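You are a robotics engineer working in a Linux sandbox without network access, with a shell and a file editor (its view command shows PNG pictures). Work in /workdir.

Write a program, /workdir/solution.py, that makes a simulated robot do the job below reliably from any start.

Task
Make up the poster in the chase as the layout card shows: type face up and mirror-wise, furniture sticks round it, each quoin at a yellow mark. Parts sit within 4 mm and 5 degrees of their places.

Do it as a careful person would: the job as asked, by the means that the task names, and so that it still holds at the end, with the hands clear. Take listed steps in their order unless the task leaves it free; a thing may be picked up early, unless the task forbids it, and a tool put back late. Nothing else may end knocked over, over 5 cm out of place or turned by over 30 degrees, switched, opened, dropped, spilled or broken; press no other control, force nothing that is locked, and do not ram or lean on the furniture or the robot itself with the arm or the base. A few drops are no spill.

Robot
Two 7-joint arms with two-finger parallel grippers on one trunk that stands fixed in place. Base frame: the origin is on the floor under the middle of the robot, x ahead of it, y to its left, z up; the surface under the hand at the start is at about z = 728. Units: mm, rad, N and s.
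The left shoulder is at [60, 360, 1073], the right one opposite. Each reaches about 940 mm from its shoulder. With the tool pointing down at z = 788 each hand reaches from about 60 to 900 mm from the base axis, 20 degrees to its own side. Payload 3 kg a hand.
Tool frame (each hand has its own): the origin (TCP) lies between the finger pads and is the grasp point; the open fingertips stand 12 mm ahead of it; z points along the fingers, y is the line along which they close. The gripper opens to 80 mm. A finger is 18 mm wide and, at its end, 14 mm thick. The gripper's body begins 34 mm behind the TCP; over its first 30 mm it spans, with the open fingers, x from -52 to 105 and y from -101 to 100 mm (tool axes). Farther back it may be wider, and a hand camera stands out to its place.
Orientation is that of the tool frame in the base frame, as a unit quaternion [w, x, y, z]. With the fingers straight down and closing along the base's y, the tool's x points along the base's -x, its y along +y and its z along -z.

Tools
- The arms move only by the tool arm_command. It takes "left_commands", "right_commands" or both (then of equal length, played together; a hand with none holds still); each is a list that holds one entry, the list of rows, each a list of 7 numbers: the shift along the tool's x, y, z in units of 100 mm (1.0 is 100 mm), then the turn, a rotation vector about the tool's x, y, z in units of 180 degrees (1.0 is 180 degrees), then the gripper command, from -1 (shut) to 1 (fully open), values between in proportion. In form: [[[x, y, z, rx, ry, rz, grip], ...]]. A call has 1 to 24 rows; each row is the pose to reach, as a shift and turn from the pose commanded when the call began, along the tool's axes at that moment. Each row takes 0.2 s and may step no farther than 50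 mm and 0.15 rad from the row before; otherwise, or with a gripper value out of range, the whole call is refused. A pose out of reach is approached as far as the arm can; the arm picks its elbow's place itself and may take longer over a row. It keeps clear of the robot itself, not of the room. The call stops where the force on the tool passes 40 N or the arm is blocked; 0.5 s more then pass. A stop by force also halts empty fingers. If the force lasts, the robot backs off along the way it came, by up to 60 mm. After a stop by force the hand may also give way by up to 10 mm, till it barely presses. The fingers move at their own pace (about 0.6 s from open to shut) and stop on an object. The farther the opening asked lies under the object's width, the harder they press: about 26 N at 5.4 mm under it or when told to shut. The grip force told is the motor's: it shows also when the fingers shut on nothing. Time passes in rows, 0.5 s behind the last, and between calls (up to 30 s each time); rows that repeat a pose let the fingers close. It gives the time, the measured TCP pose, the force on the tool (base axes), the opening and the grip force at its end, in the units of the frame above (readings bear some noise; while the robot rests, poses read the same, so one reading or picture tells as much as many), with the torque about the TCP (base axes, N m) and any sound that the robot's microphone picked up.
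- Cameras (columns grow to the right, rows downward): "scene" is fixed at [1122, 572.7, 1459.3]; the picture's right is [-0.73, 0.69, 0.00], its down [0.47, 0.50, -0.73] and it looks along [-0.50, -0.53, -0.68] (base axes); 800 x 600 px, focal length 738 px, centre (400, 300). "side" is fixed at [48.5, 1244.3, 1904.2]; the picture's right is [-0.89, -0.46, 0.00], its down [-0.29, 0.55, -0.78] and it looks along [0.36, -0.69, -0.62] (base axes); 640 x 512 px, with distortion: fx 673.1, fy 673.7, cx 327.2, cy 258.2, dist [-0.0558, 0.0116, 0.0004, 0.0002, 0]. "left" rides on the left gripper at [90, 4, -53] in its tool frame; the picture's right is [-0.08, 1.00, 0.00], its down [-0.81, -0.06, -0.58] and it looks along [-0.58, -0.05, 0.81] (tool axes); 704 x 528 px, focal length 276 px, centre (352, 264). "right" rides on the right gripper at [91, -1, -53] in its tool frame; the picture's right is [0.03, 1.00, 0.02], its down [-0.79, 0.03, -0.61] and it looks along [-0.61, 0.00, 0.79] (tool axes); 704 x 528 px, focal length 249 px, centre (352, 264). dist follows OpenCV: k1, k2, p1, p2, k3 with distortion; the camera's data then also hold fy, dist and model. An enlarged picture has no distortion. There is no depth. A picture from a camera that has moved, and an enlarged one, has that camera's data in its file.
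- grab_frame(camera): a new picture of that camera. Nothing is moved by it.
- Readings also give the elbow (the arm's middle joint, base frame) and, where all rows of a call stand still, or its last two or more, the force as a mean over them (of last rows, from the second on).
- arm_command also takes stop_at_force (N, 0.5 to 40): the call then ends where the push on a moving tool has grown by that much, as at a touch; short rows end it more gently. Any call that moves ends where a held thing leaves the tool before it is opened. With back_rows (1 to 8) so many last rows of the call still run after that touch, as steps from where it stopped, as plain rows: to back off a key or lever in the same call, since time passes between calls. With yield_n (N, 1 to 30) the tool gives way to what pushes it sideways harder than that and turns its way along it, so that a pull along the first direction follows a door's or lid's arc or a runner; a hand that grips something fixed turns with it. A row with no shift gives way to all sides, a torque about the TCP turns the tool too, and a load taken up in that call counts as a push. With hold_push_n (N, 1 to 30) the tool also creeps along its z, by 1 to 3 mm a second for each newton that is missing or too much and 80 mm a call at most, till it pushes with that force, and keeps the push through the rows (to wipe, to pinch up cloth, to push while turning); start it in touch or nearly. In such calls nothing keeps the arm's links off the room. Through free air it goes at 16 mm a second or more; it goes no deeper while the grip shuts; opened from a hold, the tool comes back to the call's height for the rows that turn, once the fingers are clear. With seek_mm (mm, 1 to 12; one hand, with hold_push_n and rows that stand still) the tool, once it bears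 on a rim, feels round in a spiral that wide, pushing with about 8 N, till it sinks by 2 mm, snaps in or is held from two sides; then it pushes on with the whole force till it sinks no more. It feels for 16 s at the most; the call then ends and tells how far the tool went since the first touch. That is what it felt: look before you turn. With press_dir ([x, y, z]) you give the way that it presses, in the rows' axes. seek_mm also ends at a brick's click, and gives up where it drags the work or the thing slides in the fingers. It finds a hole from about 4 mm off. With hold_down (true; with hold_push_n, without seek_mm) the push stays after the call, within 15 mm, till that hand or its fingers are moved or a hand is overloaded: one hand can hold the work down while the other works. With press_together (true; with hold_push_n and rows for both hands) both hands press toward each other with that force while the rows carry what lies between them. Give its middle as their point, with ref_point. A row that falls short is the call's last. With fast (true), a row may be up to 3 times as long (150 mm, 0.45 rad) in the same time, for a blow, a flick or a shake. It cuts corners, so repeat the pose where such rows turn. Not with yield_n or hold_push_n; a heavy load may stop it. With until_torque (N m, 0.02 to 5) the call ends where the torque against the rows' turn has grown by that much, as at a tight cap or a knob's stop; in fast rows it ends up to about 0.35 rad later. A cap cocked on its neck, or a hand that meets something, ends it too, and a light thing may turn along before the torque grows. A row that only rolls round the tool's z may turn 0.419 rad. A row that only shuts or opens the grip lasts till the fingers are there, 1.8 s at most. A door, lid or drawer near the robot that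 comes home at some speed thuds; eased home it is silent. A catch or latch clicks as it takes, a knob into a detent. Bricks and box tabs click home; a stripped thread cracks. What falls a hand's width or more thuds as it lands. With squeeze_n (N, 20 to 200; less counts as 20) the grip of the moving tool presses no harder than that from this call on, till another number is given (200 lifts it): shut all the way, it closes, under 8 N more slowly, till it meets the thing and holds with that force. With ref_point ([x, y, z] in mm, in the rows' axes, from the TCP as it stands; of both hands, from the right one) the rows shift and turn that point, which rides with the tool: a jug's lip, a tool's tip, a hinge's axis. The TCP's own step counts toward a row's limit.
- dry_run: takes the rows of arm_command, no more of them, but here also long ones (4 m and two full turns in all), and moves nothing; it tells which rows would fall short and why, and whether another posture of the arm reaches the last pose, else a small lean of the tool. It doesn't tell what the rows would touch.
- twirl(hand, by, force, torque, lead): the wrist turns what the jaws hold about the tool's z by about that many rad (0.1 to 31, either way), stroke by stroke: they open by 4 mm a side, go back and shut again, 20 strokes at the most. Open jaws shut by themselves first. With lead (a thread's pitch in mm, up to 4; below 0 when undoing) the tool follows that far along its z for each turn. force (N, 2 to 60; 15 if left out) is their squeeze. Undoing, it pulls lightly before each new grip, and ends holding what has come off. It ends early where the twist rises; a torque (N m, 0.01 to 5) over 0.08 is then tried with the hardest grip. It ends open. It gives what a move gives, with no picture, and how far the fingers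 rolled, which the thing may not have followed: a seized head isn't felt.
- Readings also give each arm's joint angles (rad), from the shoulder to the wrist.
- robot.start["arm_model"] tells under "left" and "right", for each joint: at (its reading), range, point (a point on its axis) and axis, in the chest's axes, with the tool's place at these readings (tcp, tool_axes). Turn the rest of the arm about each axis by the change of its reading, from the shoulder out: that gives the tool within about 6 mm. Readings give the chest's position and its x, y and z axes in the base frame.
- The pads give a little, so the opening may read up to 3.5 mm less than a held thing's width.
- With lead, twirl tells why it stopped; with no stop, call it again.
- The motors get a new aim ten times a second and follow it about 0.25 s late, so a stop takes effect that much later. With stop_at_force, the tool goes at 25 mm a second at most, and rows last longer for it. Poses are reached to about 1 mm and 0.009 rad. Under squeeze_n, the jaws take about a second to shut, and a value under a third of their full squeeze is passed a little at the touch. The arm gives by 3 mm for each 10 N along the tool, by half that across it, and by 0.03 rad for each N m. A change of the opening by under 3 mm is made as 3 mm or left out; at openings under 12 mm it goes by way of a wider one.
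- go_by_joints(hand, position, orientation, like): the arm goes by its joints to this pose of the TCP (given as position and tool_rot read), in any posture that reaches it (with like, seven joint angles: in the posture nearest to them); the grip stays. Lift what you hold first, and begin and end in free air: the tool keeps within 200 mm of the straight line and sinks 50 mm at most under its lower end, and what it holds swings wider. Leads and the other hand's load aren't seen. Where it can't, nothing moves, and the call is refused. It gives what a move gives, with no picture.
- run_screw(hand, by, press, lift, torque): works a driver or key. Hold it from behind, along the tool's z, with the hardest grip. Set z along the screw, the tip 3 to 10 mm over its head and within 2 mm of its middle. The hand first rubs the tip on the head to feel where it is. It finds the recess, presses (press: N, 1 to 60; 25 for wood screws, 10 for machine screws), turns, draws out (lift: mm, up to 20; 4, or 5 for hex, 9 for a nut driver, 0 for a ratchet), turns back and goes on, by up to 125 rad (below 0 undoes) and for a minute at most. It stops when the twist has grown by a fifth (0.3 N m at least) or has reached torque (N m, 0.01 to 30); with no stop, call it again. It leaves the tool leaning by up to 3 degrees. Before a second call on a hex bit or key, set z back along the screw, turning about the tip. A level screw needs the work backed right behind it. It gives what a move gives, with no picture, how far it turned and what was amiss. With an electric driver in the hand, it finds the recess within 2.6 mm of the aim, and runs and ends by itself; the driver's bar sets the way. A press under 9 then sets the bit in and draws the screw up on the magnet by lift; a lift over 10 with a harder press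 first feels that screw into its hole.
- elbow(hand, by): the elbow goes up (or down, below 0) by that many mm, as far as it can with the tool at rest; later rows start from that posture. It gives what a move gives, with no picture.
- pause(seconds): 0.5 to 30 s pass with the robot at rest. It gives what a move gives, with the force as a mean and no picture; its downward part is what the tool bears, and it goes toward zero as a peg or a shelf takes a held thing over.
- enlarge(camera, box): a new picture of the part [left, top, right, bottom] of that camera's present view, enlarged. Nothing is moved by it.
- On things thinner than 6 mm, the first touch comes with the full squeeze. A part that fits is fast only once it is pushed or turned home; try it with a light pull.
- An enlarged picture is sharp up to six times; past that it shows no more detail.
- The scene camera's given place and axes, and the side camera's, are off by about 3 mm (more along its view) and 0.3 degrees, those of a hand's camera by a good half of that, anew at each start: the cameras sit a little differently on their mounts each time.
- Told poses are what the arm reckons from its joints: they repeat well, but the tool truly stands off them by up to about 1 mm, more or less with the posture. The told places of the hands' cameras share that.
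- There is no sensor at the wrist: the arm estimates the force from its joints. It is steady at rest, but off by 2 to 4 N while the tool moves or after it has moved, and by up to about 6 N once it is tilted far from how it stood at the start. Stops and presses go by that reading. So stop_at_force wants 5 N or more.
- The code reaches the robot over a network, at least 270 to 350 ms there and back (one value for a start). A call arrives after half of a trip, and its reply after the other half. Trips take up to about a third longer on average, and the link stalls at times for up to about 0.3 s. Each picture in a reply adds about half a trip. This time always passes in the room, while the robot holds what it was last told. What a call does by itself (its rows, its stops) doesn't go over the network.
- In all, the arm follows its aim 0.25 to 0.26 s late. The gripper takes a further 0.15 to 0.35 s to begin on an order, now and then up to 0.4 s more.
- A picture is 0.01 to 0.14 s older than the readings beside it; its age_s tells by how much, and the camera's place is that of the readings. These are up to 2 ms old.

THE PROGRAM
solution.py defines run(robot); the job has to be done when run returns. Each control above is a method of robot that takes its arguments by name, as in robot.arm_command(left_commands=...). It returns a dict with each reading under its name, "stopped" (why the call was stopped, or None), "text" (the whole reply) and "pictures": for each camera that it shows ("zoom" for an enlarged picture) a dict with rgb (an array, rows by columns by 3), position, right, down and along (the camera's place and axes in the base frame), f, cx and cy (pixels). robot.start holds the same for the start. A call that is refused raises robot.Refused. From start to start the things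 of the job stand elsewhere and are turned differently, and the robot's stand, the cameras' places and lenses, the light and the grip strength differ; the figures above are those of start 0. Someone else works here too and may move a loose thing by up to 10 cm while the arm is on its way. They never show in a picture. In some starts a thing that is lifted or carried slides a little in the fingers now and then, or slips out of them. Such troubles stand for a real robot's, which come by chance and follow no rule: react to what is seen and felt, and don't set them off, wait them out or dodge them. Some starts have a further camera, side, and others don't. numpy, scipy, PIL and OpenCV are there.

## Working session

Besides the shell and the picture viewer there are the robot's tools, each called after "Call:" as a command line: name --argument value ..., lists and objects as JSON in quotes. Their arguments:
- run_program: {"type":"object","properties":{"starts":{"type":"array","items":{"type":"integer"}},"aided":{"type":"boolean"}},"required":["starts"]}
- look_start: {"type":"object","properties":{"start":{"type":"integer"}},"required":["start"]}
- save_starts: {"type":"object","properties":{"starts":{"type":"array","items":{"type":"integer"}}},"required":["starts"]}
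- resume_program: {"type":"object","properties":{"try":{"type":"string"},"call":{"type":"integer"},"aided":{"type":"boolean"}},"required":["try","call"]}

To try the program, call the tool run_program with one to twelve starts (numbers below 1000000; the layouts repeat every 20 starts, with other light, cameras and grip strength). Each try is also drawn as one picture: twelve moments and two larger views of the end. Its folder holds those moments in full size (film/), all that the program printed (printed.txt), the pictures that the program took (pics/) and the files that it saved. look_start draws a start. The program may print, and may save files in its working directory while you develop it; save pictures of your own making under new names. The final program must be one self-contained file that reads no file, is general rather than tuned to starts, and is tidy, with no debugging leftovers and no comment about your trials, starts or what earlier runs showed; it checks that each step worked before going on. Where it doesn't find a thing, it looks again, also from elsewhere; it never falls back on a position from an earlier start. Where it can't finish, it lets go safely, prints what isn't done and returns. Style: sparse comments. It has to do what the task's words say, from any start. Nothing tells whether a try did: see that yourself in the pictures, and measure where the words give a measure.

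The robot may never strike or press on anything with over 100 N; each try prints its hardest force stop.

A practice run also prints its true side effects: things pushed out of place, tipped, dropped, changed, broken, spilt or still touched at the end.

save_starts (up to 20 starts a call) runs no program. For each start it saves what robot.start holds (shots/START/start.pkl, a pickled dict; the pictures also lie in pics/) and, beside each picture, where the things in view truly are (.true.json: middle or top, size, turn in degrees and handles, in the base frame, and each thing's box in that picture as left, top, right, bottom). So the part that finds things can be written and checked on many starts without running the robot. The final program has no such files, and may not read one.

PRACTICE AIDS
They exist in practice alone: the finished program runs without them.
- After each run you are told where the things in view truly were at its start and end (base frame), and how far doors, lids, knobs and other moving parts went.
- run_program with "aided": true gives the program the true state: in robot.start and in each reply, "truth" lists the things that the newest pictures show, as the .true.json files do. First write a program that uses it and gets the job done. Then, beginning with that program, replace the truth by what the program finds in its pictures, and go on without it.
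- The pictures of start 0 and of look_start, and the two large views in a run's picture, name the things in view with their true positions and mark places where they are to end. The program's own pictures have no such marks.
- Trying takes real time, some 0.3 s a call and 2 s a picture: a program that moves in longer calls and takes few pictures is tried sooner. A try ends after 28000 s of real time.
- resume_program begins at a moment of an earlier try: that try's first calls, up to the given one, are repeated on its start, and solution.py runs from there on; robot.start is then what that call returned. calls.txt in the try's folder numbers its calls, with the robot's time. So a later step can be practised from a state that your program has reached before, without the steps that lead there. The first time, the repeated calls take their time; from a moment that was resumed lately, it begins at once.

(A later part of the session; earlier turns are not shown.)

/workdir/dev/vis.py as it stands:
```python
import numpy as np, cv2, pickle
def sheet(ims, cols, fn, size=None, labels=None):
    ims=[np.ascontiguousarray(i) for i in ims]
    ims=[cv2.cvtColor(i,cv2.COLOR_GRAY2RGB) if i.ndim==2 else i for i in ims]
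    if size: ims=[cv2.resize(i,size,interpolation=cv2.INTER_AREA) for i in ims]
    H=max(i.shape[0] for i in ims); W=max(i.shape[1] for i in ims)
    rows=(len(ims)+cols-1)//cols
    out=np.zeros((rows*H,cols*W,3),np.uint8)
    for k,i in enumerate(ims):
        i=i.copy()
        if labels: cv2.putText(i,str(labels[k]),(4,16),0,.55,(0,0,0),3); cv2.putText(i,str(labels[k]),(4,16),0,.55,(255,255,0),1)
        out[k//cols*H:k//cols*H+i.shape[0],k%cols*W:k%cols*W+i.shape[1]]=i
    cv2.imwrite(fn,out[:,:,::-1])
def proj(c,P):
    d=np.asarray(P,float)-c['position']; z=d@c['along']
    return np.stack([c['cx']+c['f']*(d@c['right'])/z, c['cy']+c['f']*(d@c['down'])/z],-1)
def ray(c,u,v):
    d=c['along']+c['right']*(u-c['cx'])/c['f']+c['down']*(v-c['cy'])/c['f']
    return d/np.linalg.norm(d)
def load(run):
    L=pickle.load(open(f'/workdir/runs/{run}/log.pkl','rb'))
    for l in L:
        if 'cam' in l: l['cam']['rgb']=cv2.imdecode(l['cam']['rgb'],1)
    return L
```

```bash
cd /workdir && cat dev/p5_plan.py
```

```text
# ---------------------------------------------------------------- planning

class Grasp:
    """The tool's pose in a part's frame: as it closes, and once the pads have squared the part."""

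    def __init__(self, cost, width, tool, skew):
        self.cost, self.width, self.tool = cost, width, tool
        self.approach = tool @ Pose(R=rot(skew * X))

    def resembles(self, other):
        return norm(self.tool.p - other.tool.p) < 5 and np.trace(self.approach.R @ other.approach.R.T) > 2.9


@functools.cache
def pinches(shape, across, top, top_sign):
    size, along, found = shape.size, 3 - across - top, []
    z, long = -top_sign * np.eye(3)[top], size[along] == MEASURE
    offsets = [offset for offset in ((0, 20, -20, 38, -38, 55, -55) if long else (0, 3, -3, 8, -8, 15, -15))
               if abs(offset) < size[along] / 2 - 3]
    depths = (9, 7.5, 6.3, 13) if size[top] > 20 else (9, 7, 4.5)
    for sign, offset, depth, lean, skew in itertools.product(
            (1, -1), offsets, depths, (0, 0.2, -0.2, 0.42, -0.42, 0.7, 0.87), (0, 0.26, -0.26)):
        y = sign * np.eye(3)[across]
        pad = Pose(offset * np.eye(3)[along] + z * (depth - size[top] / 2), np.c_[np.cross(y, z), y, z])
        cost = (abs(offset) * (0.12 if long else 0.5) + 0.87 * max(9 - depth, 0) ** 1.3 + 0.2 * max(depth - 9, 0)
                + 25 * abs(lean) + 80 * abs(skew))
        found.append(Grasp(cost, size[across], pad @ Pose(R=rot(lean * Y)) @ Pose(-TIP * Z), skew))
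    return found


def grasps(part):
    """Ways to pinch the part from above, the plainest first; those that failed on it come later."""
    up, found = part.pose.R[2], []
    for across, top in itertools.permutations(range(3), 2):
        if part.shape.size[across] < 60 and abs(up[top]) > 0.55:
            found += [(grasp.cost + 25 * sum(map(grasp.resembles, part.failed)), grasp)
                      for grasp in pinches(part.shape, across, top, np.sign(up[top]))]
    return sorted(found, key=lambda entry: entry[0])


def opening_for(arm, part, grasp, obstacles, margin=1.2):
    """The opening at which the hand gets to this grasp untouched, or None."""
    tool = part.pose @ grasp.approach
    if arm.reaches(tool):
        for opening in (grasp.width + 10, grasp.width + 5):
            if standoff(arm.boxes(tool, opening, margin), obstacles, -tool.R[:, 2]) < 0:
                return opening
    return None


def entry_for(shape, goal, standing):
    """The pose beside the goal at which a part goes down most clear of its neighbours, and that clearance."""
    steps = np.arange(-5, 5.1, 0.25)
    shifts = np.array(list(itertools.product(steps, steps, [0]))) @ rot_z(goal.yaw).T
    box = shape.box.at(goal)
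    near = [other for other in standing if clearance([box], [other]) < 10]
    if not near:
        return goal, 10.0
    gaps = clearance([box], near, shifts)
    best = np.argmax(np.minimum(gaps, 2) - 0.1 * norm(shifts))
    return goal.moved(shifts[best]), gaps[best]


def release_height(arm, tool, width, entry, goal, obstacles):
    """How far over the goal a part must be let go, for the fingers to stay above its neighbours."""
    boxes = arm.boxes(entry @ tool, width, 1.0) + arm.boxes(goal @ tool, width + 4, 1.0)
    return max(standoff(boxes, obstacles), 0.3)


def plan_setting(bench, arms, part, goal):
    """The cheapest (cost, arm, grasp, goal) that takes the part straight to its place, or None."""
    obstacles, best = bench.obstacles(part), None
    entry = entry_for(part.shape, goal, bench.standing(part))[0]
    for cost, grasp in grasps(part):
        if cost > min(best[0] if best else 24, 24):
            break
        for arm, twin in itertools.product(arms, part.shape.twins(goal)):
            tool = twin @ grasp.tool
            opening = tool.R[2, 2] < -0.95 and arm.reaches(tool) and opening_for(arm, part, grasp, obstacles)
            if opening:
                height = release_height(arm, grasp.tool, grasp.width, twin.moved(entry.p - goal.p), twin, obstacles)
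                total = cost + height + 0.01 * norm(part.pose.p - arm.shoulder) + 2 * (opening < grasp.width + 8)
                if height < 18 and (not best or total < best[0]):
                    best = total, arm, grasp, twin
    return best


def resting(bench, shape, up, spot=(500, 0), yaw=0):
    return Pose([*spot, bench.table + np.abs(up) @ shape.size / 2], rot_z(yaw) @ with_on_top(up))


def attitude_for(bench, arm, shape, tool, width):
    """The best (cost, up) for laying down a part so held. It may be let go tilted, to settle by itself."""
    options = []
    for face, tilt in itertools.product([*np.eye(3), *-np.eye(3)], (0, 0.15, 0.3, 0.42)):
        up = rot(tilt * unit(np.cross(tool.R[:, 2], face))) @ face
        if abs(face @ tool.R[:, 1]) < 0.3 and up @ tool.R[:, 2] < -0.55:
            options.append((300 * (1 - shape.uprightness(face)) + 60 * tilt, up))
    for cost, up in sorted(options, key=lambda option: option[0]):
        if standoff(arm.boxes(resting(bench, shape, up) @ tool, width, 1), bench.floors()[:1]) < 0:
            return cost, up
    return np.inf, -tool.R[:, 2]


def free_spots(bench, shape, near, *but):
    """Places on the table, clear of everything, the nearest first."""
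    spots = np.array([(x, y, 0) for x in range(420, 780, 25) for y in range(-450, 451, 25)
                      if cv2.pointPolygonTest(bench.ground, (x, y), True) > 25], float)
    core = Box(Pose((bench.table + 10) * Z), [12, 12, 40])
    spots = spots[clearance([core], bench.standing(*but), spots) > 28, :2]
    return sorted(spots, key=lambda spot: norm(spot - near[:2]) + 0.3 * norm(spot - [520, 0]))


def spot_for(bench, arm, taker, part, tool, width, up, near):
    """Where to lay down the part so held, such that the taker can pick it up either way round."""
    obstacles, standing = bench.obstacles(part), bench.standing(part)
    for spot in free_spots(bench, part.shape, near.p, part):
        poses = [resting(bench, part.shape, up, spot, yaw) for yaw in np.arange(12) * np.pi / 6]
        for pose in sorted(poses, key=lambda pose: -np.trace(pose.R @ near.R.T)):
            box, yaw = part.shape.box.at(pose), yaw_and_lean(pose @ tool)[0]
            again = [tool_pose(pose.p + 15 * Z, yaw + half) for half in (0, np.pi)]
            if (arm.reaches(pose @ tool) and all(map(taker.reaches, again))
                    and all(cv2.pointPolygonTest(bench.ground, corner[:2], True) > 0 for corner in box.corners())
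                    and standoff([box.grown(26)], standing) < 0
                    and standoff(arm.boxes(pose @ tool, width + 10, 3) + arm.boxes(again[0], 60, 3)
                                 + arm.boxes(again[1], 60, 3), obstacles[1:]) < 0):
                return pose
    return None


def plan_aside(bench, arms, part, goal):
    """An (arm, grasp, pose) that brings the part onto free ground, turned as near face up as one move can."""
    obstacles, options = bench.obstacles(part), []
    for cost, grasp in grasps(part):
        if len(options) > 5 and cost > sorted(option[0] for option in options)[5]:
            break
        able = [arm for arm in arms if opening_for(arm, part, grasp, obstacles)]
        if able:
            more, up = attitude_for(bench, able[0], part.shape, grasp.tool, grasp.width)
            options += [(cost + more + 0.01 * norm(part.pose.p - arm.shoulder), arm, grasp, up)
                        for arm in able if more < np.inf]
    for _, arm, grasp, up in sorted(options, key=lambda option: option[0])[:6]:
        pose = spot_for(bench, arm, taker_for(arms, arm, goal), part, grasp.tool, grasp.width, up, part.pose)
        if pose:
            return arm, grasp, pose
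    return None


def taker_for(arms, arm, goal):
    return min(arms, key=lambda other: max(norm((goal.p - other.shoulder)[:2]), 760) + (other is not arm))


def plan_handover(bench, arms, part):
    """For a stick on its side: (giver, grasp, pose in the air, taker, grasp) that gives it a quarter roll."""
    def at_end(grasp):
        return grasp.tool.p @ grasp.tool.R[:, 0] > 50 and abs(grasp.approach.R[0, 0]) > 0.999

    obstacles = bench.obstacles(part)
    seconds = [grasp for sign in (1, -1) if part.shape.uprightness(sign * Z) > 0
               for grasp in pinches(part.shape, 1, 2, sign) if at_end(grasp) and grasp.cost < 7]
    for (_, first), (giver, taker) in itertools.product(grasps(part), (arms, arms[::-1])):
        fitting = [second for second in seconds if second.tool.R[:, 0] @ first.tool.R[:, 0] < 0]
        if not at_end(first) or abs(first.tool.R[2, 2]) > 0.1 or not opening_for(giver, part, first, obstacles):
            continue
        for spot, second, half in itertools.product(free_spots(bench, part.shape, part.pose.p, part), fitting, (0, 1)):
            up = -unit(first.tool.R[:, 2] + second.tool.R[:, 2])
            pose = Pose([*spot, bench.table + 95], rot_z((half + 0.5) * np.pi) @ with_on_top(up))
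            tools = pose @ first.tool, pose @ second.tool, pose @ second.tool @ Pose(-45 * Z)
            if (giver.side * tools[0].R[1, 2] < 0 and giver.reaches(tools[0]) and all(map(taker.reaches, tools[1:]))
                    and standoff(giver.boxes(tools[0], 40, 3) + taker.boxes(tools[1], 40, 3), obstacles) < -5):
                return giver, first, pose, taker, second
    return None
```

```bash
cd /workdir && cat dev/p6_job.py; cat dev/build.py dev/hook.py dev/ds.py dev/log.py
```

```text
# ---------------------------------------------------------------- the job

IN_HAND = (3, 0.4, 3, 0.01, 0.2, 0.015)


def square(centre, half_x, half_y=None):
    return centre + np.c_[rectangle(0, 0, 2 * half_x, 2 * (half_y or half_x)), np.zeros(4)]


class Compositor:
    def __init__(self, robot):
        self.arms = [Arm(robot, "left"), Arm(robot, "right")]
        self.bench, self.slots = Bench(), []

    # -- getting about

    def cruising_height(self, arm, poses):
        obstacles, heights = self.bench.obstacles(), []
        for tool in poses:
            boxes = arm.boxes(tool, max(arm.opening, arm.width), 7)
            if arm.load:
                boxes.append(arm.load.shape.box.grown(7).at(tool @ arm.hold))
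            lowest = min(box.corners()[:, 2].min() for box in boxes)
            heights.append(tool.p[2] + max(standoff(boxes, obstacles), self.bench.table + 25 - lowest))
        return max(heights)

    def travel(self, arm, target):
        """Up, across and down, as low as is clear, bending toward the robot where the card is in the way."""
        for other in self.arms:
            if other is not arm and target is not arm.home:
                self.park(other)
        start, routes = arm.aim, []
        straight = arm.line(start, target, 30)
        for bend in (0, 50, 100, 170):
            middle = straight[len(straight) // 2].moved(-bend * X)
            poses = [start, *arm.line(start, middle, 20), *arm.line(middle, target, 20)]
            height = self.cruising_height(arm, poses)
            routes.append((max(height, min(start.p[2], target.p[2])) + 0.15 * bend, height, middle))
        _, height, middle = min(routes, key=lambda route: route[0])
        raised = [pose.moved(max(height - pose.p[2], 0) * Z) for pose in (start, middle, target)]
        arm.go(*raised, target, step=22 if arm.load else 45)

    def park(self, arm):
        if norm(arm.aim.p - arm.home.p) > 20:
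            self.travel(arm, arm.home)

    def overlook(self, arm, eye, yaw, tip, points):
        """A picture of the points from `eye`, with the camera tipped down by `tip`; None if out of reach."""
        tool = tool_pose((0, 0, 0), yaw, rot_z(yaw) @ Y * tip)
        tool = tool.moved(eye - tool(arm.mount.p))
        if not arm.reaches(tool) or self.cruising_height(arm, [tool]) > tool.p[2]:
            return None
        arm.opening = 80
        self.travel(arm, tool)
        return arm.look(points)

    # -- the first look round

    def sweep(self, arm, shift=0):
        """Pictures that cover this arm's half of the bench."""
        table, views = self.bench.table, []
        for far, y in ((0, 390), (1, 390), (1, 120), (0, 120)):
            y = arm.side * (y + shift)
            eye, middle = [(480, 610)[far] - abs(shift), y, table + 350], [(470, 740)[far], y, table]
            views.append(self.overlook(arm, eye, 0, (0.45, 0.1)[far], square(middle, 170, 240)))
        return [view for view in views if view]

    def scan(self, views):
        windows = [(view, view.on_level(view.extent / 2, self.bench.table), 260) for view in views]
        self.bench.scan(self.bench.parts, views, windows)

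    def find_chase(self, views):
        levels = self.bench.table + BED_HIGH + np.arange(-21, 22, 3)
        found = [find_marked(CHASE, MARKS, view, levels, (20, 20, 10, 0.002, 0.002, 0.5)) for view in views]
        score, pose = max(found, key=lambda pair: pair[0])
        LOG("chase", score, pose and pose.p, level=2)  #DBG
        if score > 0.6:
            self.bench.chase, self.bench.table = pose, pose.p[2] - BED_HIGH

    def study_card(self, arm):
        bench = self.bench
        for x, y in ((570, 0), (570, 130), (570, -130), (500, 0), (640, 60), (640, -60)):
            eye = np.array([x, bench.card.p[1] if bench.card else y, bench.table + 310])
            view = self.overlook(arm, eye, 0, -0.45, square([x + 300, y, bench.table], 3000))
            score, pose = find_marked(CARD, CARD_MARKS, view, [bench.table], (20, 20, 4, 0.01, 0.01, 0.5))
            LOG("card", score, pose and pose.p, level=2)  #DBG
            if score > 0.55:
                view = arm.look(pose(CARD.points))
                bench.card = fit(CARD, pose, [view], (2, 2, 2, 0.005, 0.005, 0.01))
                lines = read_card(bench.card, view)
                if lines:
                    self.slots = forme(lines)
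                    return
        raise Setback("the layout card could not be read")

    def calibrate(self, arm, views):
        """Sees the chase from three sides and touches its bed, to learn how the camera sits on this hand."""
        bench = self.bench
        middle, close = bench.chase([INNER_X / 2, INNER_Y / 2, 0]), []
        for turn in (0, 1.4, 2.8):
            yaw = bench.chase.yaw + np.pi / 2 - arm.side * turn
            eye = middle + rot_z(yaw) @ [-75, 0, 165]
            close.append(self.overlook(arm, eye, yaw, 0.1, BED.at(bench.chase).corners()))
        close = [view for view in close if view]
        touch = tool_pose(middle + TIP * Z, bench.chase.yaw + np.pi / 2 - arm.side * np.pi / 2)
        arm.opening = 40
        self.travel(arm, touch.moved(25 * Z))
        if not arm.feel(touch.moved(-14 * Z)):
            raise Setback("the bed of the chase was not felt")
        floor = arm.pose.p[2] - TIP
        arm.go(arm.aim.moved(40 * Z))
        bench.chase, correction = calibrate(bench.chase, views + close, floor)
        bench.table, arm.correction = bench.chase.p[2] - BED_HIGH, arm.correction @ correction
        patch = np.vstack([square(middle, 30), square(middle, 15)])
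        arm.grey[:] = np.median([sample(view.rgb, view.project(patch)[None])[0] for view in close], (0, 1))
        LOG("calibrated", arm.name, "%.2f %.2f" % (floor, floor - middle[2]), bench.chase.p, correction.p, 1000 * rotvec(correction.R), "%.2f" % support(CHASE, bench.chase, close), len(close))  #DBG

    def survey(self):
        for arm in self.arms:
            self.park(arm)
        for shift in (0, -70, 70):
            sweeps = {arm: self.sweep(arm, shift) for arm in self.arms}
            self.find_chase(sum(sweeps.values(), []))
            if self.bench.chase:
                break
        else:
            raise Setback("the chase was not found")
        self.study_card(self.arms[1])
        for arm in reversed(self.arms):
            self.calibrate(arm, sweeps[arm])
        for views in sweeps.values():
            self.scan(views)
        corners = np.vstack([box.corners() for box in [BED.at(self.bench.chase)] + [p.box for p in self.bench.known()]])
        self.bench.ground = cv2.convexHull(corners[:, :2].astype(np.float32))

    # -- handling one part

    def pick(self, arm, part, grasp):
        bench, before = self.bench, part.pose
        arm.opening = 80
        self.travel(arm, (before @ grasp.approach).moved(42 * Z))
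        view = arm.look(part.box.grown([45, 45, 5]).corners())
        self.review([view], before.p, 70)
        if not part.pose or norm(part.pose.p - before.p) > 8 or norm(rotvec(part.pose.R @ before.R.T)) > 0.2:
            raise Setback(f"the {part.shape.kind} has moved")
        tool, opening = part.pose @ grasp.approach, opening_for(arm, part, grasp, bench.obstacles(part), 0.7)
        if not opening:
            raise Setback(f"no room for the fingers at the {part.shape.kind}")
        back = -tool.R[:, 2]
        above = tool.moved(back * (standoff(arm.boxes(tool, 0, 6)[:2], [part.box])))
        above = above.moved(back * max(bench.table + TYPE_HIGH + TIP + 4 - above.p[2], 0) / back[2])
        arm.grip(opening)
        arm.go(above.moved(8 * back), above, step=12)
        arm.rebase()
        if arm.feel(tool) and norm(arm.pose.p - tool.p) > 1.5:
            raise Setback(f"the fingers met something at the {part.shape.kind}")
        arm.grip(grasp.width - 6)
        LOG("   gripped", arm.width - grasp.width, arm.pose.p - tool.p, level=2)  #DBG
        if not -3.5 < arm.width - grasp.width < 2:
            arm.grip(opening)
            part.lose()
            raise Setback(f"the {part.shape.kind} is not in the fingers")
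        arm.load, arm.hold, arm.span, part.pose = part, grasp.tool.inv(), grasp.width, None
        arm.go(arm.aim.moved(20 * Z), step=7)

    def refit_hold(self, arm, view):
        """Measures how the part sits in the fingers: it may have slid or swung."""
        shape, rated = arm.load.shape, []
        for swing, slide in itertools.product((0, 0.15, -0.15, 0.35, -0.35), (0 * Z, 4 * Z, 4 * X, -4 * X)):
            guess = arm.pose @ Pose(slide + 8 * Z, rot(swing * Y)) @ Pose(-8 * Z) @ arm.hold
            pose = fit(shape, guess, [view], IN_HAND, (3, 3, 2, 1.2, 0.8, 0.8), axes=arm.pose.R)
            rated.append((support(shape, pose, [view]), pose))
            if rated[-1][0] > 0.85:
                break
        score, pose = max(rated, key=lambda pair: pair[0])
        LOG("   hold %.2f" % score, len(rated), (arm.pose.inv() @ pose).p - arm.hold.p, 100 * rotvec((arm.pose.inv() @ pose).R @ arm.hold.R.T), level=1 if len(rated) > 1 else 2)  #DBG
        if score < 0.5 or not arm.holds():
            raise Setback(f"the {shape.kind} is not seen in the fingers")
        arm.hold = arm.pose.inv() @ pose

    def lower(self, arm, entry):
        """Lets the held part down to `entry`, trying a little to either side where it catches."""
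        tool, diagonal = arm.hold.inv(), self.bench.chase.R @ [1, -1, 0]
        boxes = [arm.load.shape.box.grown(4).at(entry)] + arm.boxes(entry @ tool, arm.span, 3)
        clear = max(standoff(boxes, self.bench.obstacles()), 3)
        arm.go((entry @ tool).moved(max(arm.aim.p[2] - entry(tool.p)[2], clear + 6) * Z), step=10)
        for aside in (0, 0.7, -0.7, 1.4, -1.4):
            target = (entry @ tool).moved(aside * diagonal)
            arm.go(target.moved((clear + 6) * Z), target.moved(clear * Z), step=4)
            arm.rebase()
            if not arm.feel(target) or arm.pose.p[2] < target.p[2] + 1.5:
                return
            LOG("   caught", aside, arm.pose.p - target.p)  #DBG
        raise Setback(f"the {arm.load.shape.kind} does not go down")

    def set_down(self, arm, goal, pushes=(), in_chase=False):
        """Puts the held part at the goal, first pushing it up to its neighbours in the given chase directions."""
        bench, part, chase = self.bench, arm.load, self.bench.chase
        hover = goal @ arm.hold.inv()
        self.travel(arm, hover.moved((self.cruising_height(arm, [hover]) - hover.p[2]) * Z))
        held = part.shape.box.at(arm.pose @ arm.hold)
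        view = arm.look(np.vstack([held.grown(10).corners(), square(goal.p, 70)]))
        self.refit_hold(arm, view)
        held = [part.shape.box.grown(1).at(arm.pose @ arm.hold)]
        if in_chase:
            bench.refit_chase([view], held)
            goal = bench.chase @ chase.inv() @ goal
        tool = arm.hold.inv()
        entry, gap = entry_for(part.shape, goal, bench.standing())
        height = release_height(arm, tool, arm.span, entry, goal, bench.obstacles())
        LOG("   entry", (entry.p - goal.p) @ bench.chase.R, "gap %.1f height %.1f" % (gap, height), level=2)  #DBG
        if gap < 0 or height > 19:
            raise Setback(f"no way in for the {part.shape.kind}")
        self.lower(arm, entry.moved(height * Z))
        here = (entry @ tool).moved(height * Z)
        for push in pushes:
            way = bench.chase.R @ push
            here = here.moved(((goal.p - entry.p) @ way - 0.2) * way)
            arm.go(here.moved(1.4 * way), here.moved(1.4 * way), here, step=1.2)
        if not arm.holds():
            raise Setback(f"the {part.shape.kind} slipped")
        part.pose, arm.load = (arm.pose @ arm.hold).moved(-height * Z), None
        arm.grip(arm.span + 4)
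        arm.go(arm.aim.moved(20 * Z), step=7)
        arm.opening = 80
        arm.go(arm.aim.moved(35 * Z), step=12)
        view = arm.look(np.vstack([part.box.grown(20).corners(), square(goal.p, 80)]))
        if in_chase:
            bench.refit_chase([view])
        self.review([view], goal.p, 80)

    def review(self, views, centre, radius):
        """Measures the parts round `centre`, and looks close by for those that are gone."""
        before = self.bench.known()
        self.bench.refresh(views, centre, radius)
        for part in before:
            if not part.pose:
                self.bench.scan([part], views, [(view, part.last_seen.p, 40) for view in views])

    # -- the forme

    def occupant(self, slot):
        for part in self.bench.known():
            if part.shape is slot.shape:
                distance, angle = part.off(self.bench.chase @ slot.place)
                if distance < 3.3 and angle < 0.06:
                    return part
        return None

    def fill(self, slot):
        bench = self.bench
        seated = [self.occupant(other) for other in self.slots]
        goal = bench.chase @ slot.packed
        plans = [(plan, part) for part in bench.known(*seated) if part.shape is slot.shape
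                 for plan in [plan_setting(bench, self.arms, part, goal)] if plan]
        if not plans:
            raise Setback("no plan")
        (cost, arm, grasp, goal), part = min(plans, key=lambda entry: entry[0][0])
        LOG(slot.name, arm.name, "cost %.1f" % cost, grasp.tool.p, part.pose.p.round(), level=2)  #DBG
        self.pick(arm, part, grasp)
        self.set_down(arm, goal, slot.pushes, True)
        LOG("   set", slot.name, part.pose and (bench.chase.inv()(part.pose.p) - slot.packed.p), part.pose and "%.3f" % part.off(goal)[1], level=2)  #DBG

    def recover(self):
        for arm in self.arms:
            if arm.load:
                arm.grip(arm.span + 6)
                arm.load = None
            if arm.aim.p[2] < self.bench.table + 70:
                arm.move(arm.aim.moved(50 * Z), step=10)

    def work(self):
        self.survey()
        LOG("missing", [part.shape.kind for part in self.bench.parts if not part.pose])  #DBG
        for slot in self.slots:
            for attempt in range(3):
                if self.occupant(slot):
                    break
                try:
                    if any(not part.pose for part in self.bench.parts if part.shape is slot.shape):
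                        for arm in self.arms:
                            self.scan(self.sweep(arm))
                    self.fill(slot)
                except Setback as setback:
                    LOG("SETBACK", slot.name, setback)  #DBG
                    self.recover()
        for arm in self.arms:
            self.park(arm)
        LOG("open", [slot.name for slot in self.slots if not self.occupant(slot)])  #DBG


def run(robot):
    Compositor(robot).work()
import sys,glob
src=''.join(open(f).read() for f in sorted(glob.glob('/workdir/dev/p[0-9]_*.py')))
if 'final' in sys.argv: src=''.join(l for l in src.splitlines(True) if not l.rstrip().endswith('#DBG'))
else: src+=open('/workdir/dev/hook.py').read()+''.join(open(f).read() for f in sys.argv[1:])
open('/workdir/solution.py','w').write(src); compile(src,'s','exec'); print(len(src.splitlines()),'lines')


# ======== development hook
import pickle as _pickle, traceback as _tb
np.set_printoptions(precision=2, suppress=True, linewidth=200)
_CALLS, _LINES = [], []
def LOG(*a, level=1):
    _LINES.append((level, len(_CALLS) - 1, ' '.join(str(x) for x in a)))
def _strip(r):
    r = dict(r); r['pictures'] = {k: {a: b for a, b in p.items() if a != 'rgb'} for k, p in r.get('pictures', {}).items()}
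    return r
class _Rec:
    def __init__(s, robot):
        s._r, s.start, s.Refused = robot, robot.start, robot.Refused
        _CALLS.append(('start', {}, _strip(robot.start)))
    def __getattr__(s, name):
        def call(**kw):
            try: r = getattr(s._r, name)(**kw)
            except s.Refused as e:
                _CALLS.append((name, kw, str(e))); LOG('REFUSED', e); raise
            _CALLS.append((name, kw, _strip(r))); r = dict(r); r.pop('truth', None)
            return r
        return call
_run = run
_JOB = []
_init = Compositor.__init__
def _keep(self, robot):
    _init(self, robot); _JOB.append(self)
Compositor.__init__ = _keep
def run(robot):
    rec = _Rec(robot)
    try: _run(rec)
    except Exception: LOG('CRASH', _tb.format_exc()); print('CRASH')
    finally:
        b = _JOB[0].bench
        if 'truth' in robot.start: rec.grab_frame(camera='scene')
        end = dict(chase=b.chase and (b.chase.p, b.chase.R), parts=[(p.shape.kind, p.pose and (p.pose.p, p.pose.R)) for p in b.parts])
        _pickle.dump((_CALLS, _LINES, end), open('log.pkl', 'wb'))
import sys,os; sys.path.insert(0,'/workdir/dev'); sys.path.insert(0,'/workdir/tmp')
from vis import sheet, load
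import glob, pickle, time
def LOG(*a,level=1): print(*a)
for f in sorted(glob.glob('/workdir/dev/p[0-9]_*.py')): exec(compile(open(f).read(),f,'exec'))
np.set_printoptions(precision=2,suppress=True,linewidth=200)
from truth import truth
def kind(n):
    for k in ('wide','narrow','rule','quoin','star'):
        if k in n: return k
    return n[-1].upper()
def mkview(l,fix=None):
    c=l['cam']; tool=Pose(l['p'],l['R']); cam=Pose(c['position'],np.array([c['right'],c['down'],c['along']]).T)
    if fix is not None:
        cam=cam.moved(tool.R@fix[:3]+fix[6:9],tool.R@fix[3:6]); tool=tool.moved(fix[6:9])
    v=View(c['rgb'],cam,c['f'],[c['cx']-.5,c['cy']-.5],[b.grown(1).at(tool) for b in finger_boxes(l['width'])+PALM]); v.tool=tool
    return v
def tpose(t,z0=None):
    s=SHAPES[kind(t['name'])]
    return Pose([*t['centre'][:2],t['centre'][2] if z0 is None else z0+s.size[2]/2],rot_z(np.radians(t['yaw'])))
def draw(v,items,scale=1,screens=(),gamma=.7):
    im=cv2.resize((255*(v.rgb/255.)**gamma).astype(np.uint8),None,fx=scale,fy=scale,interpolation=cv2.INTER_CUBIC)
    for s,p in items:
        pts,ways,off,clear,pitch,sh=match_edges(s,p,v,1.0,screens)
        ok=clear*np.clip(2-np.abs(off)/np.hypot(.45,.6*pitch),0,1)
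        for q,o in zip(v.project(pts),ok): cv2.circle(im,tuple(int(x) for x in ((q+.5)*scale-.5)*16),20,(0,255,255) if o>.5 else (255,0,0),-1,cv2.LINE_AA,4)
    return im
RUNS=[0,1,2,3,4,5,6,7,9,10,11,12]
def calls(run):
    d=f'/workdir/runs/{run}'; C,L,end=pickle.load(open(d+'/log.pkl','rb'))
    files=sorted((f for f in glob.glob(d+'/pics/*.png') if '/000_' not in f),key=lambda f:int(os.path.basename(f).split('_')[0]))
    need=[(n,k,p) for n,c in enumerate(C) if n and isinstance(c[2],dict) for k,p in c[2]['pictures'].items()]
    for (n,k,p),f in zip(need[::-1],files[::-1]): p['file']=f
    for k,p in C[0][2]['pictures'].items(): p['file']=d+f'/pics/000_{k}.png'
    return C,L,end
def pic(C,n):
    p=list(C[n][2]['pictures'].values())[0]; return np.ascontiguousarray(cv2.imread(p['file'])[:,:,::-1])
class Done(BaseException): pass
class Replay:
    class Refused(Exception): pass
    def __init__(s,run,until=1e9):
        s.C,s.L,s.end=calls(run); s.n=0; s.until=until; s.start=s.get(0)
    def get(s,n):
        r=dict(s.C[n][2]); r['pictures']={k:dict(p,rgb=np.ascontiguousarray(cv2.imread(p['file'])[:,:,::-1])) for k,p in r['pictures'].items()}; return r
    def __getattr__(s,name):
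        def call(**kw):
            if s.n>=min(s.until,len(s.C)-1): raise Done('end')
            s.n+=1; c=s.C[s.n]
            if c[0]!=name or set(c[1])!=set(kw): raise Done(f'diverged at {s.n}: {name} vs {c[0]}')
            if isinstance(c[2],str): raise s.Refused(c[2])
            return s.get(s.n)
        return call
def replay(run,until=1e9,verbose=0,own=True):
    """runs the try's own solution.py (own) or the present parts; gives job, views by call number, namespace"""
    ns={}
    src=open(f'/workdir/runs/{run}/solution.py').read().split('# ======== development hook')[0] if own else ''.join(open(f).read() for f in sorted(glob.glob('/workdir/dev/p[0-9]_*.py')))
    exec(compile(src,'sol','exec'),ns); R=Replay(run,until); views={}
    ns['LOG']=lambda *a,level=1: level<=verbose and print(R.n,*a)
    look=ns['Arm'].look
    def keep(self,*a,**k): v=look(self,*a,**k); views[R.n]=v; v.hand=self.name; v.truth=R.C[R.n][2].get('truth'); return v
    ns['Arm'].look=keep
    job=ns['Compositor'](R)
    try: job.work()
    except Done as e:
        if str(e)!='end': print(e)
    except ns['Setback'] as e: print('gave up',e)
    return job,views,ns
def bright(im): return (255*(im/255.)**.7).astype(np.uint8)
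import sys,pickle,glob,re
run=sys.argv[1]; level=int(sys.argv[2]) if len(sys.argv)>2 else 1
lo,hi=(int(sys.argv[3]),int(sys.argv[4])) if len(sys.argv)>3 else (0,1e9)
for d in sorted(glob.glob(f'/workdir/runs/{run}'+('' if '_' in run else '_*'))):
    C,L,end=pickle.load(open(d+'/log.pkl','rb'))
    print('==',d.split('/')[-1],len(C),'calls',max(c[2].get('time',0) for c in C if isinstance(c[2],dict)),'s')
    for lv,n,t in L:
        if lv<=level and lo<=n<=hi: print(n,re.sub(r'(?<=\S) +',' ',t).replace('[ ','['))
```

```bash
cd /workdir && ls runs; ls runs/007_start2 runs/007_start2/film | head -50; cat tmp/t8.py tmp/dragtest.py tmp/truth.py; cat dev/vis.py; python3 dev/log.py 007 1
```

```text
002_start8
003_start8
004_start8
005_start8
006_start0
006_start1
006_start10
006_start11
006_start12
006_start2
006_start3
006_start4
006_start5
006_start6
006_start7
006_start9
007_start0
007_start1
007_start2
008_start2
runs/007_start2:
calls.txt
film
film.png
log.pkl
pics
printed.txt
solution.py

runs/007_start2/film:
00_0s.png
01_23s.png
02_52s.png
03_119s.png
04_150s.png
05_186s.png
06_239s.png
07_297s.png
08_372s.png
09_516s.png
10_639s.png
11_718s.png
exec(open('dev/ds.py').read())
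class A(Arm):
    def __init__(s,name): s.name=name; s.side=1 if name=='left' else -1; s.shoulder=np.array([60,360*s.side,1073])
ARMS=[A('left'),A('right')]
def benches():
    for r,(cp,cR,card,table,parts) in pickle.load(open('tmp/benches.pkl','rb')).items():
        b=Bench(); b.chase=Pose(cp,cR); b.card=card and Pose(*card); b.table=table
        for p,(k,q) in zip(b.parts,parts): p.pose=q and Pose(*q)
        yield r,b
LINES=[['T','N','I','R','P'],['star','E','L','A','S']]
if __name__=='__main__':
  for r,b in benches():
    done=[];out=[];t0=time.time()
    for s in forme(LINES):
        P=[p for p in b.parts if p.shape is s.shape and p not in done]; p=P[0]; goal=b.chase@s.packed
        if p.pose:
            pl=plan_setting(ARMS,p,goal,b)
            if pl:
                e=entry_for(p.shape,pl[3],b.standing(p))[0]; h=release_height(pl[1],pl[2].tool,pl[2].width,e,pl[3],b.obstacles(p))
                out.append(f"{s.shape.kind[:2]}:{pl[1].name[0]}{pl[2].cost:.0f}/{h:.0f}")
            else: out.append(s.shape.kind[:2]+':NONE')
        p.pose=goal; done.append(p)
    print(r,' '.join(out),'%.0fs'%(time.time()-t0))
def _work(self):
    self.survey(); b=self.bench
    def drag(arm,part,way,deep,tag):
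        before=part.pose
        top=before.p+part.shape.size[2]/2*Z
        tool=[t for t in (tool_pose(top+TIP*Z,before.yaw+h) for h in (np.pi/2,-np.pi/2)) if arm.reaches(t)][0]
        arm.opening=0; self.travel(arm,tool.moved(12*Z))
        hit=arm.feel(tool.moved(-4*Z)); z=arm.pose.p[2]-tool.p[2]
        p=arm.pose.moved(-deep*Z); d=before.R@way
        st=arm.move(p,p.moved(d),step=2.5); f=_CALLS[-1][2][arm.name+'_ft_force']
        arm.move(arm.aim.moved(20*Z),step=7); arm.opening=80; arm.move(arm.aim.moved(35*Z),step=12)
        v=arm.look(part.box.grown(45).corners()); self.review([v],before.p,10)
        LOG(tag,part.shape.kind,'deep',deep,hit,'%.1f'%z,st,f,way,'->',part.pose and before.inv()(part.pose.p),part.pose and '%.2f'%part.off(before)[1])
    for kind in ('narrow','quoin','T','wide'):
        part=[p for p in b.known() if p.shape.kind==kind][0]; home=part.pose
        _,arm,g,goal=plan_setting(b,self.arms,part,b.chase@Pose([95,70,part.shape.size[2]/2]))
        self.pick(arm,part,g); self.set_down(arm,goal,(),True)
        for way,deep in ((15*Y,.8),(-15*Y,2),(12*X,1.2)):
            if part.pose: drag(arm,part,way,deep,'bed')
        if not part.pose: return
        arm,g,goal=plan_aside(b,self.arms,part,part.pose)
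        self.pick(arm,part,g); self.set_down(arm,goal)
        drag(arm,part,12*Y,1.2,'table')
Compositor.work=_work
import json,glob,pickle
def truth(i):
    out={}
    for f in glob.glob(f'/workdir/shots/{i}/pics/*.true.json'):
        for t in json.load(open(f))['things']:
            out[(t['name'],tuple(t.get('centre',t.get('top',[]))))]=t
    return [out[k] for k in sorted(out)]
if __name__=='__main__':
  for i in range(20):
    s=pickle.load(open(f'shots/{i}/start.pkl','rb'))
    T=truth(i)
    print(i,len(T),list(s['pictures']),s['left_position'],s['right_position'],T[0]['foot_top_z'][0], s['pictures']['left']['f'],s['pictures']['right']['f'])
    print('   ',' '.join(f"{t['name'].replace('poster ','').replace('letter ','').replace(' furniture stick','').replace('thick brass ','').replace(' ornament','')}:{t['centre'][0]:.0f},{t['centre'][1]:.0f}"+('T%d'%t['tilt'] if t['tilt'] else '') for t in T))
import numpy as np, cv2, pickle
def sheet(ims, cols, fn, size=None, labels=None):
    ims=[np.ascontiguousarray(i) for i in ims]
    ims=[cv2.cvtColor(i,cv2.COLOR_GRAY2RGB) if i.ndim==2 else i for i in ims]
    if size: ims=[cv2.resize(i,size,interpolation=cv2.INTER_AREA) for i in ims]
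    H=max(i.shape[0] for i in ims); W=max(i.shape[1] for i in ims)
    rows=(len(ims)+cols-1)//cols
    out=np.zeros((rows*H,cols*W,3),np.uint8)
    for k,i in enumerate(ims):
        i=i.copy()
        if labels: cv2.putText(i,str(labels[k]),(4,16),0,.55,(0,0,0),3); cv2.putText(i,str(labels[k]),(4,16),0,.55,(255,255,0),1)
        out[k//cols*H:k//cols*H+i.shape[0],k%cols*W:k%cols*W+i.shape[1]]=i
    cv2.imwrite(fn,out[:,:,::-1])
def proj(c,P):
    d=np.asarray(P,float)-c['position']; z=d@c['along']
    return np.stack([c['cx']+c['f']*(d@c['right'])/z, c['cy']+c['f']*(d@c['down'])/z],-1)
def ray(c,u,v):
    d=c['along']+c['right']*(u-c['cx'])/c['f']+c['down']*(v-c['cy'])/c['f']
    return d/np.linalg.norm(d)
def load(run):
    L=pickle.load(open(f'/workdir/runs/{run}/log.pkl','rb'))
    for l in L:
        if 'cam' in l: l['cam']['rgb']=cv2.imdecode(l['cam']['rgb'],1)
    return L
== 007_start0 388 calls 813.9 s
30    play right stopped in row 17 (right hand): the force on the tool changed by as much as was asked; the commanded pose now lies on the row's line, as far along as the tool got [0.81 0.45 16.48] [-0. 0. -0.]
31 calibrated right 734.40 2.48 [585.73 130. 734.26] [1.15 1.34 -1. ] [1.39 3.76 -1.52] 0.87 3
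40    play left stopped in row 18 (left hand): the force on the tool changed by as much as was asked; the commanded pose now lies on the row's line, as far along as the tool got [0.73 0.83 14.14] [0. 0. 0.]
41 calibrated left 734.50 0.14 [585.65 130.33 734.39] [-0.87 1.51 -1.89] [-1.44 3.46 -0.78] 0.87 3
41 missing []
219    play left None [0.57 0.53 -1.92] [0.01 0. 0.01]
286    play left None [2.1 1.55 -0.45] [-0.01 -0. -0. ]
348    play left None [3.84 34.11 0.26] [-0. -0. 0.23]
348 SETBACK right quoin the arm fell short
367 SETBACK right quoin no plan
385 SETBACK right quoin no plan
386 open ['right quoin']
== 007_start1 595 calls 1249.9 s
30    play right stopped in row 19 (right hand): the force on the tool changed by as much as was asked; the commanded pose now lies on the row's line, as far along as the tool got [0.9 -0.15 11.15] [0. 0. 0.]
31 calibrated right 729.10 -2.85 [506.78 96.75 729.02] [0.37 0.13 2.34] [1.39 -1.86 -0.8 ] 0.82 3
32    play right None [-3. 0.5 -1.1] [0. -0.01 -0. ]
40    play left stopped in row 18 (left hand): the force on the tool changed by as much as was asked; the commanded pose now lies on the row's line, as far along as the tool got [0.63 0.29 15.07] [-0. -0. 0.]
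41 calibrated left 730.00 1.07 [508.41 96.18 729.95] [2.07 0.36 1.48] [-2.17 1.04 0.08] 0.86 3
41 missing []
183    hold 0.81 20 [1.38 0.02 0.34] [-0.2 2.83 0.22]
257    play left stopped in row 15 (left hand): the held thing left the tool; the commanded pose is now the measured one [0.06 -0.92 0.33] [0. 0.01 0. ]
257 SETBACK sort A stopped in row 15 (left hand): the held thing left the tool; the commanded pose is now the measured one
277 SETBACK sort A no plan
295 SETBACK sort A no plan
307    play left None [-0.23 -0.36 5.88] [-0. 0. 0.]
308    play left stopped in row 3 (left hand): the force on the tool changed by as much as was asked; the commanded pose now lies on the row's line, as far along as the tool got [-0.13 -0.66 32.96] [-0.01 -0. 0. ]
308    caught 0 [-0.13 -0.66 32.96]
309    play left None [0.6 0.4 5.78] [0. 0. 0.]
310    play left stopped in row 4 (left hand): the force on the tool changed by as much as was asked; the commanded pose now lies on the row's line, as far along as the tool got [0.5 0.1 32.96] [-0. -0. 0.]
310    caught 0.7 [0.5 0.1 32.96]
311    play left None [-0.76 -0.53 5.48] [0. 0. -0.]
312    play left stopped in row 4 (left hand): the force on the tool changed by as much as was asked; the commanded pose now lies on the row's line, as far along as the tool got [-0.56 -0.53 32.66] [0. 0. 0.]
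312    caught -0.7 [-0.56 -0.53 32.66]
313    play left None [0.23 0.77 5.48] [0. -0. 0.]
314    play left stopped in row 4 (left hand): the force on the tool changed by as much as was asked; the commanded pose now lies on the row's line, as far along as the tool got [-0.17 0.77 32.56] [0. -0. -0.]
314    caught 1.4 [-0.17 0.77 32.56]
315    play left None [-0.1 0.7 5.38] [0. 0. -0.]
316    play left stopped in row 4 (left hand): the force on the tool changed by as much as was asked; the commanded pose now lies on the row's line, as far along as the tool got [0. 0.5 31.57] [0. 0. 0.]
316    caught -1.4 [0. 0.5 31.57]
316 SETBACK sort S the S does not go down
319    play left None [2.22 1.24 0.05] [-0. 0. -0.]
336 SETBACK sort S no plan
354 SETBACK sort S no plan
362    play right None [-2.26 2.52 0.11] [0. 0. -0.01]
365    play right None [1.41 -0.43 1.94] [0. -0.01 0.01]
366    play right stopped in row 3 (right hand): the force on the tool changed by as much as was asked; the commanded pose now lies on the row's line, as far along as the tool got [1.31 -0.33 20.28] [0. -0.01 0.01]
366    caught 0 [1.31 -0.33 20.28]
367    play right None [1.24 -1.26 1.84] [-0. 0. 0.]
368    play right stopped in row 4 (right hand): the force on the tool changed by as much as was asked; the commanded pose now lies on the row's line, as far along as the tool got [1.24 -0.76 19.98] [-0. -0. 0.]
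368    caught 0.7 [1.24 -0.76 19.98]
370    play right stopped in row 4 (right hand): the force on the tool changed by as much as was asked; the commanded pose now lies on the row's line, as far along as the tool got [0.59 0. 20.08] [0. 0. -0.01]
370    caught -0.7 [0.59 0. 20.08]
372    play right stopped in row 4 (right hand): the force on the tool changed by as much as was asked; the commanded pose now lies on the row's line, as far along as the tool got [-0.33 -0.59 18.38] [-0. 0. 0.]
372    caught 1.4 [-0.33 -0.59 18.38]
374    play right stopped in row 4 (right hand): the force on the tool changed by as much as was asked; the commanded pose now lies on the row's line, as far along as the tool got [-0.54 -0.57 18.89] [-0. -0. 0.]
374    caught -1.4 [-0.54 -0.57 18.89]
374 SETBACK foot stick the narrow does not go down
377    play right None [-1.5 -0.5 -2.3] [0.01 0. -0. ]
402    play right None [1.27 -11.23 4.39] [-0.01 -0. -0.02]
402 SETBACK foot stick the arm fell short
403    play right None [1. -2.7 1.7] [0. 0. 0.]
404    play right None [-3.4 13.1 -5.3] [0.02 -0. 0.02]
405    play right None [-1.4 1.3 2.4] [0. 0. -0.]
422 SETBACK foot stick no plan
440 SETBACK right stick no plan
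458 SETBACK right stick no plan
476 SETBACK right stick no plan
486 SETBACK foot quoin no way in for the quoin
518 SETBACK foot quoin no way in for the quoin
538 SETBACK foot quoin no plan
556 SETBACK right quoin no plan
574 SETBACK right quoin no plan
592 SETBACK right quoin no plan
593 open ['sort A', 'sort S', 'foot stick', 'right stick', 'foot quoin', 'right quoin']
== 007_start2 354 calls 717.0 s
30    play right stopped in row 15 (right hand): the force on the tool changed by as much as was asked; the commanded pose now lies on the row's line, as far along as the tool got [1.05 -0.17 19.14] [0. -0. -0.]
31 calibrated right 744.10 5.14 [507.12 43.46 743.93] [1.59 2.41 -4.04] [-0.98 0.14 0.75] 0.89 3
33    play left None [-1.51 -0.31 -1.87] [-0. 0. -0.]
40    play left stopped in row 18 (left hand): the force on the tool changed by as much as was asked; the commanded pose now lies on the row's line, as far along as the tool got [0.47 0.43 14.1 ] [-0. -0. 0.]
41 calibrated left 744.10 0.10 [505.89 42.87 744.03] [0.49 0.98 2.47] [-0.87 1.67 2.82] 0.86 3
41 missing []
96    play right None [-2.3 0.4 -1. ] [0. -0. -0.]
181    hold 0.86 2 [-0.45 0.22 0.53] [0.46 -0.61 -0.01]
284    play left None [2.97 -0.32 -0.05] [0. -0. -0.01]
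352    play right None [-0.5 1.2 1.7] [-0.01 0. -0. ]
352 open []
```

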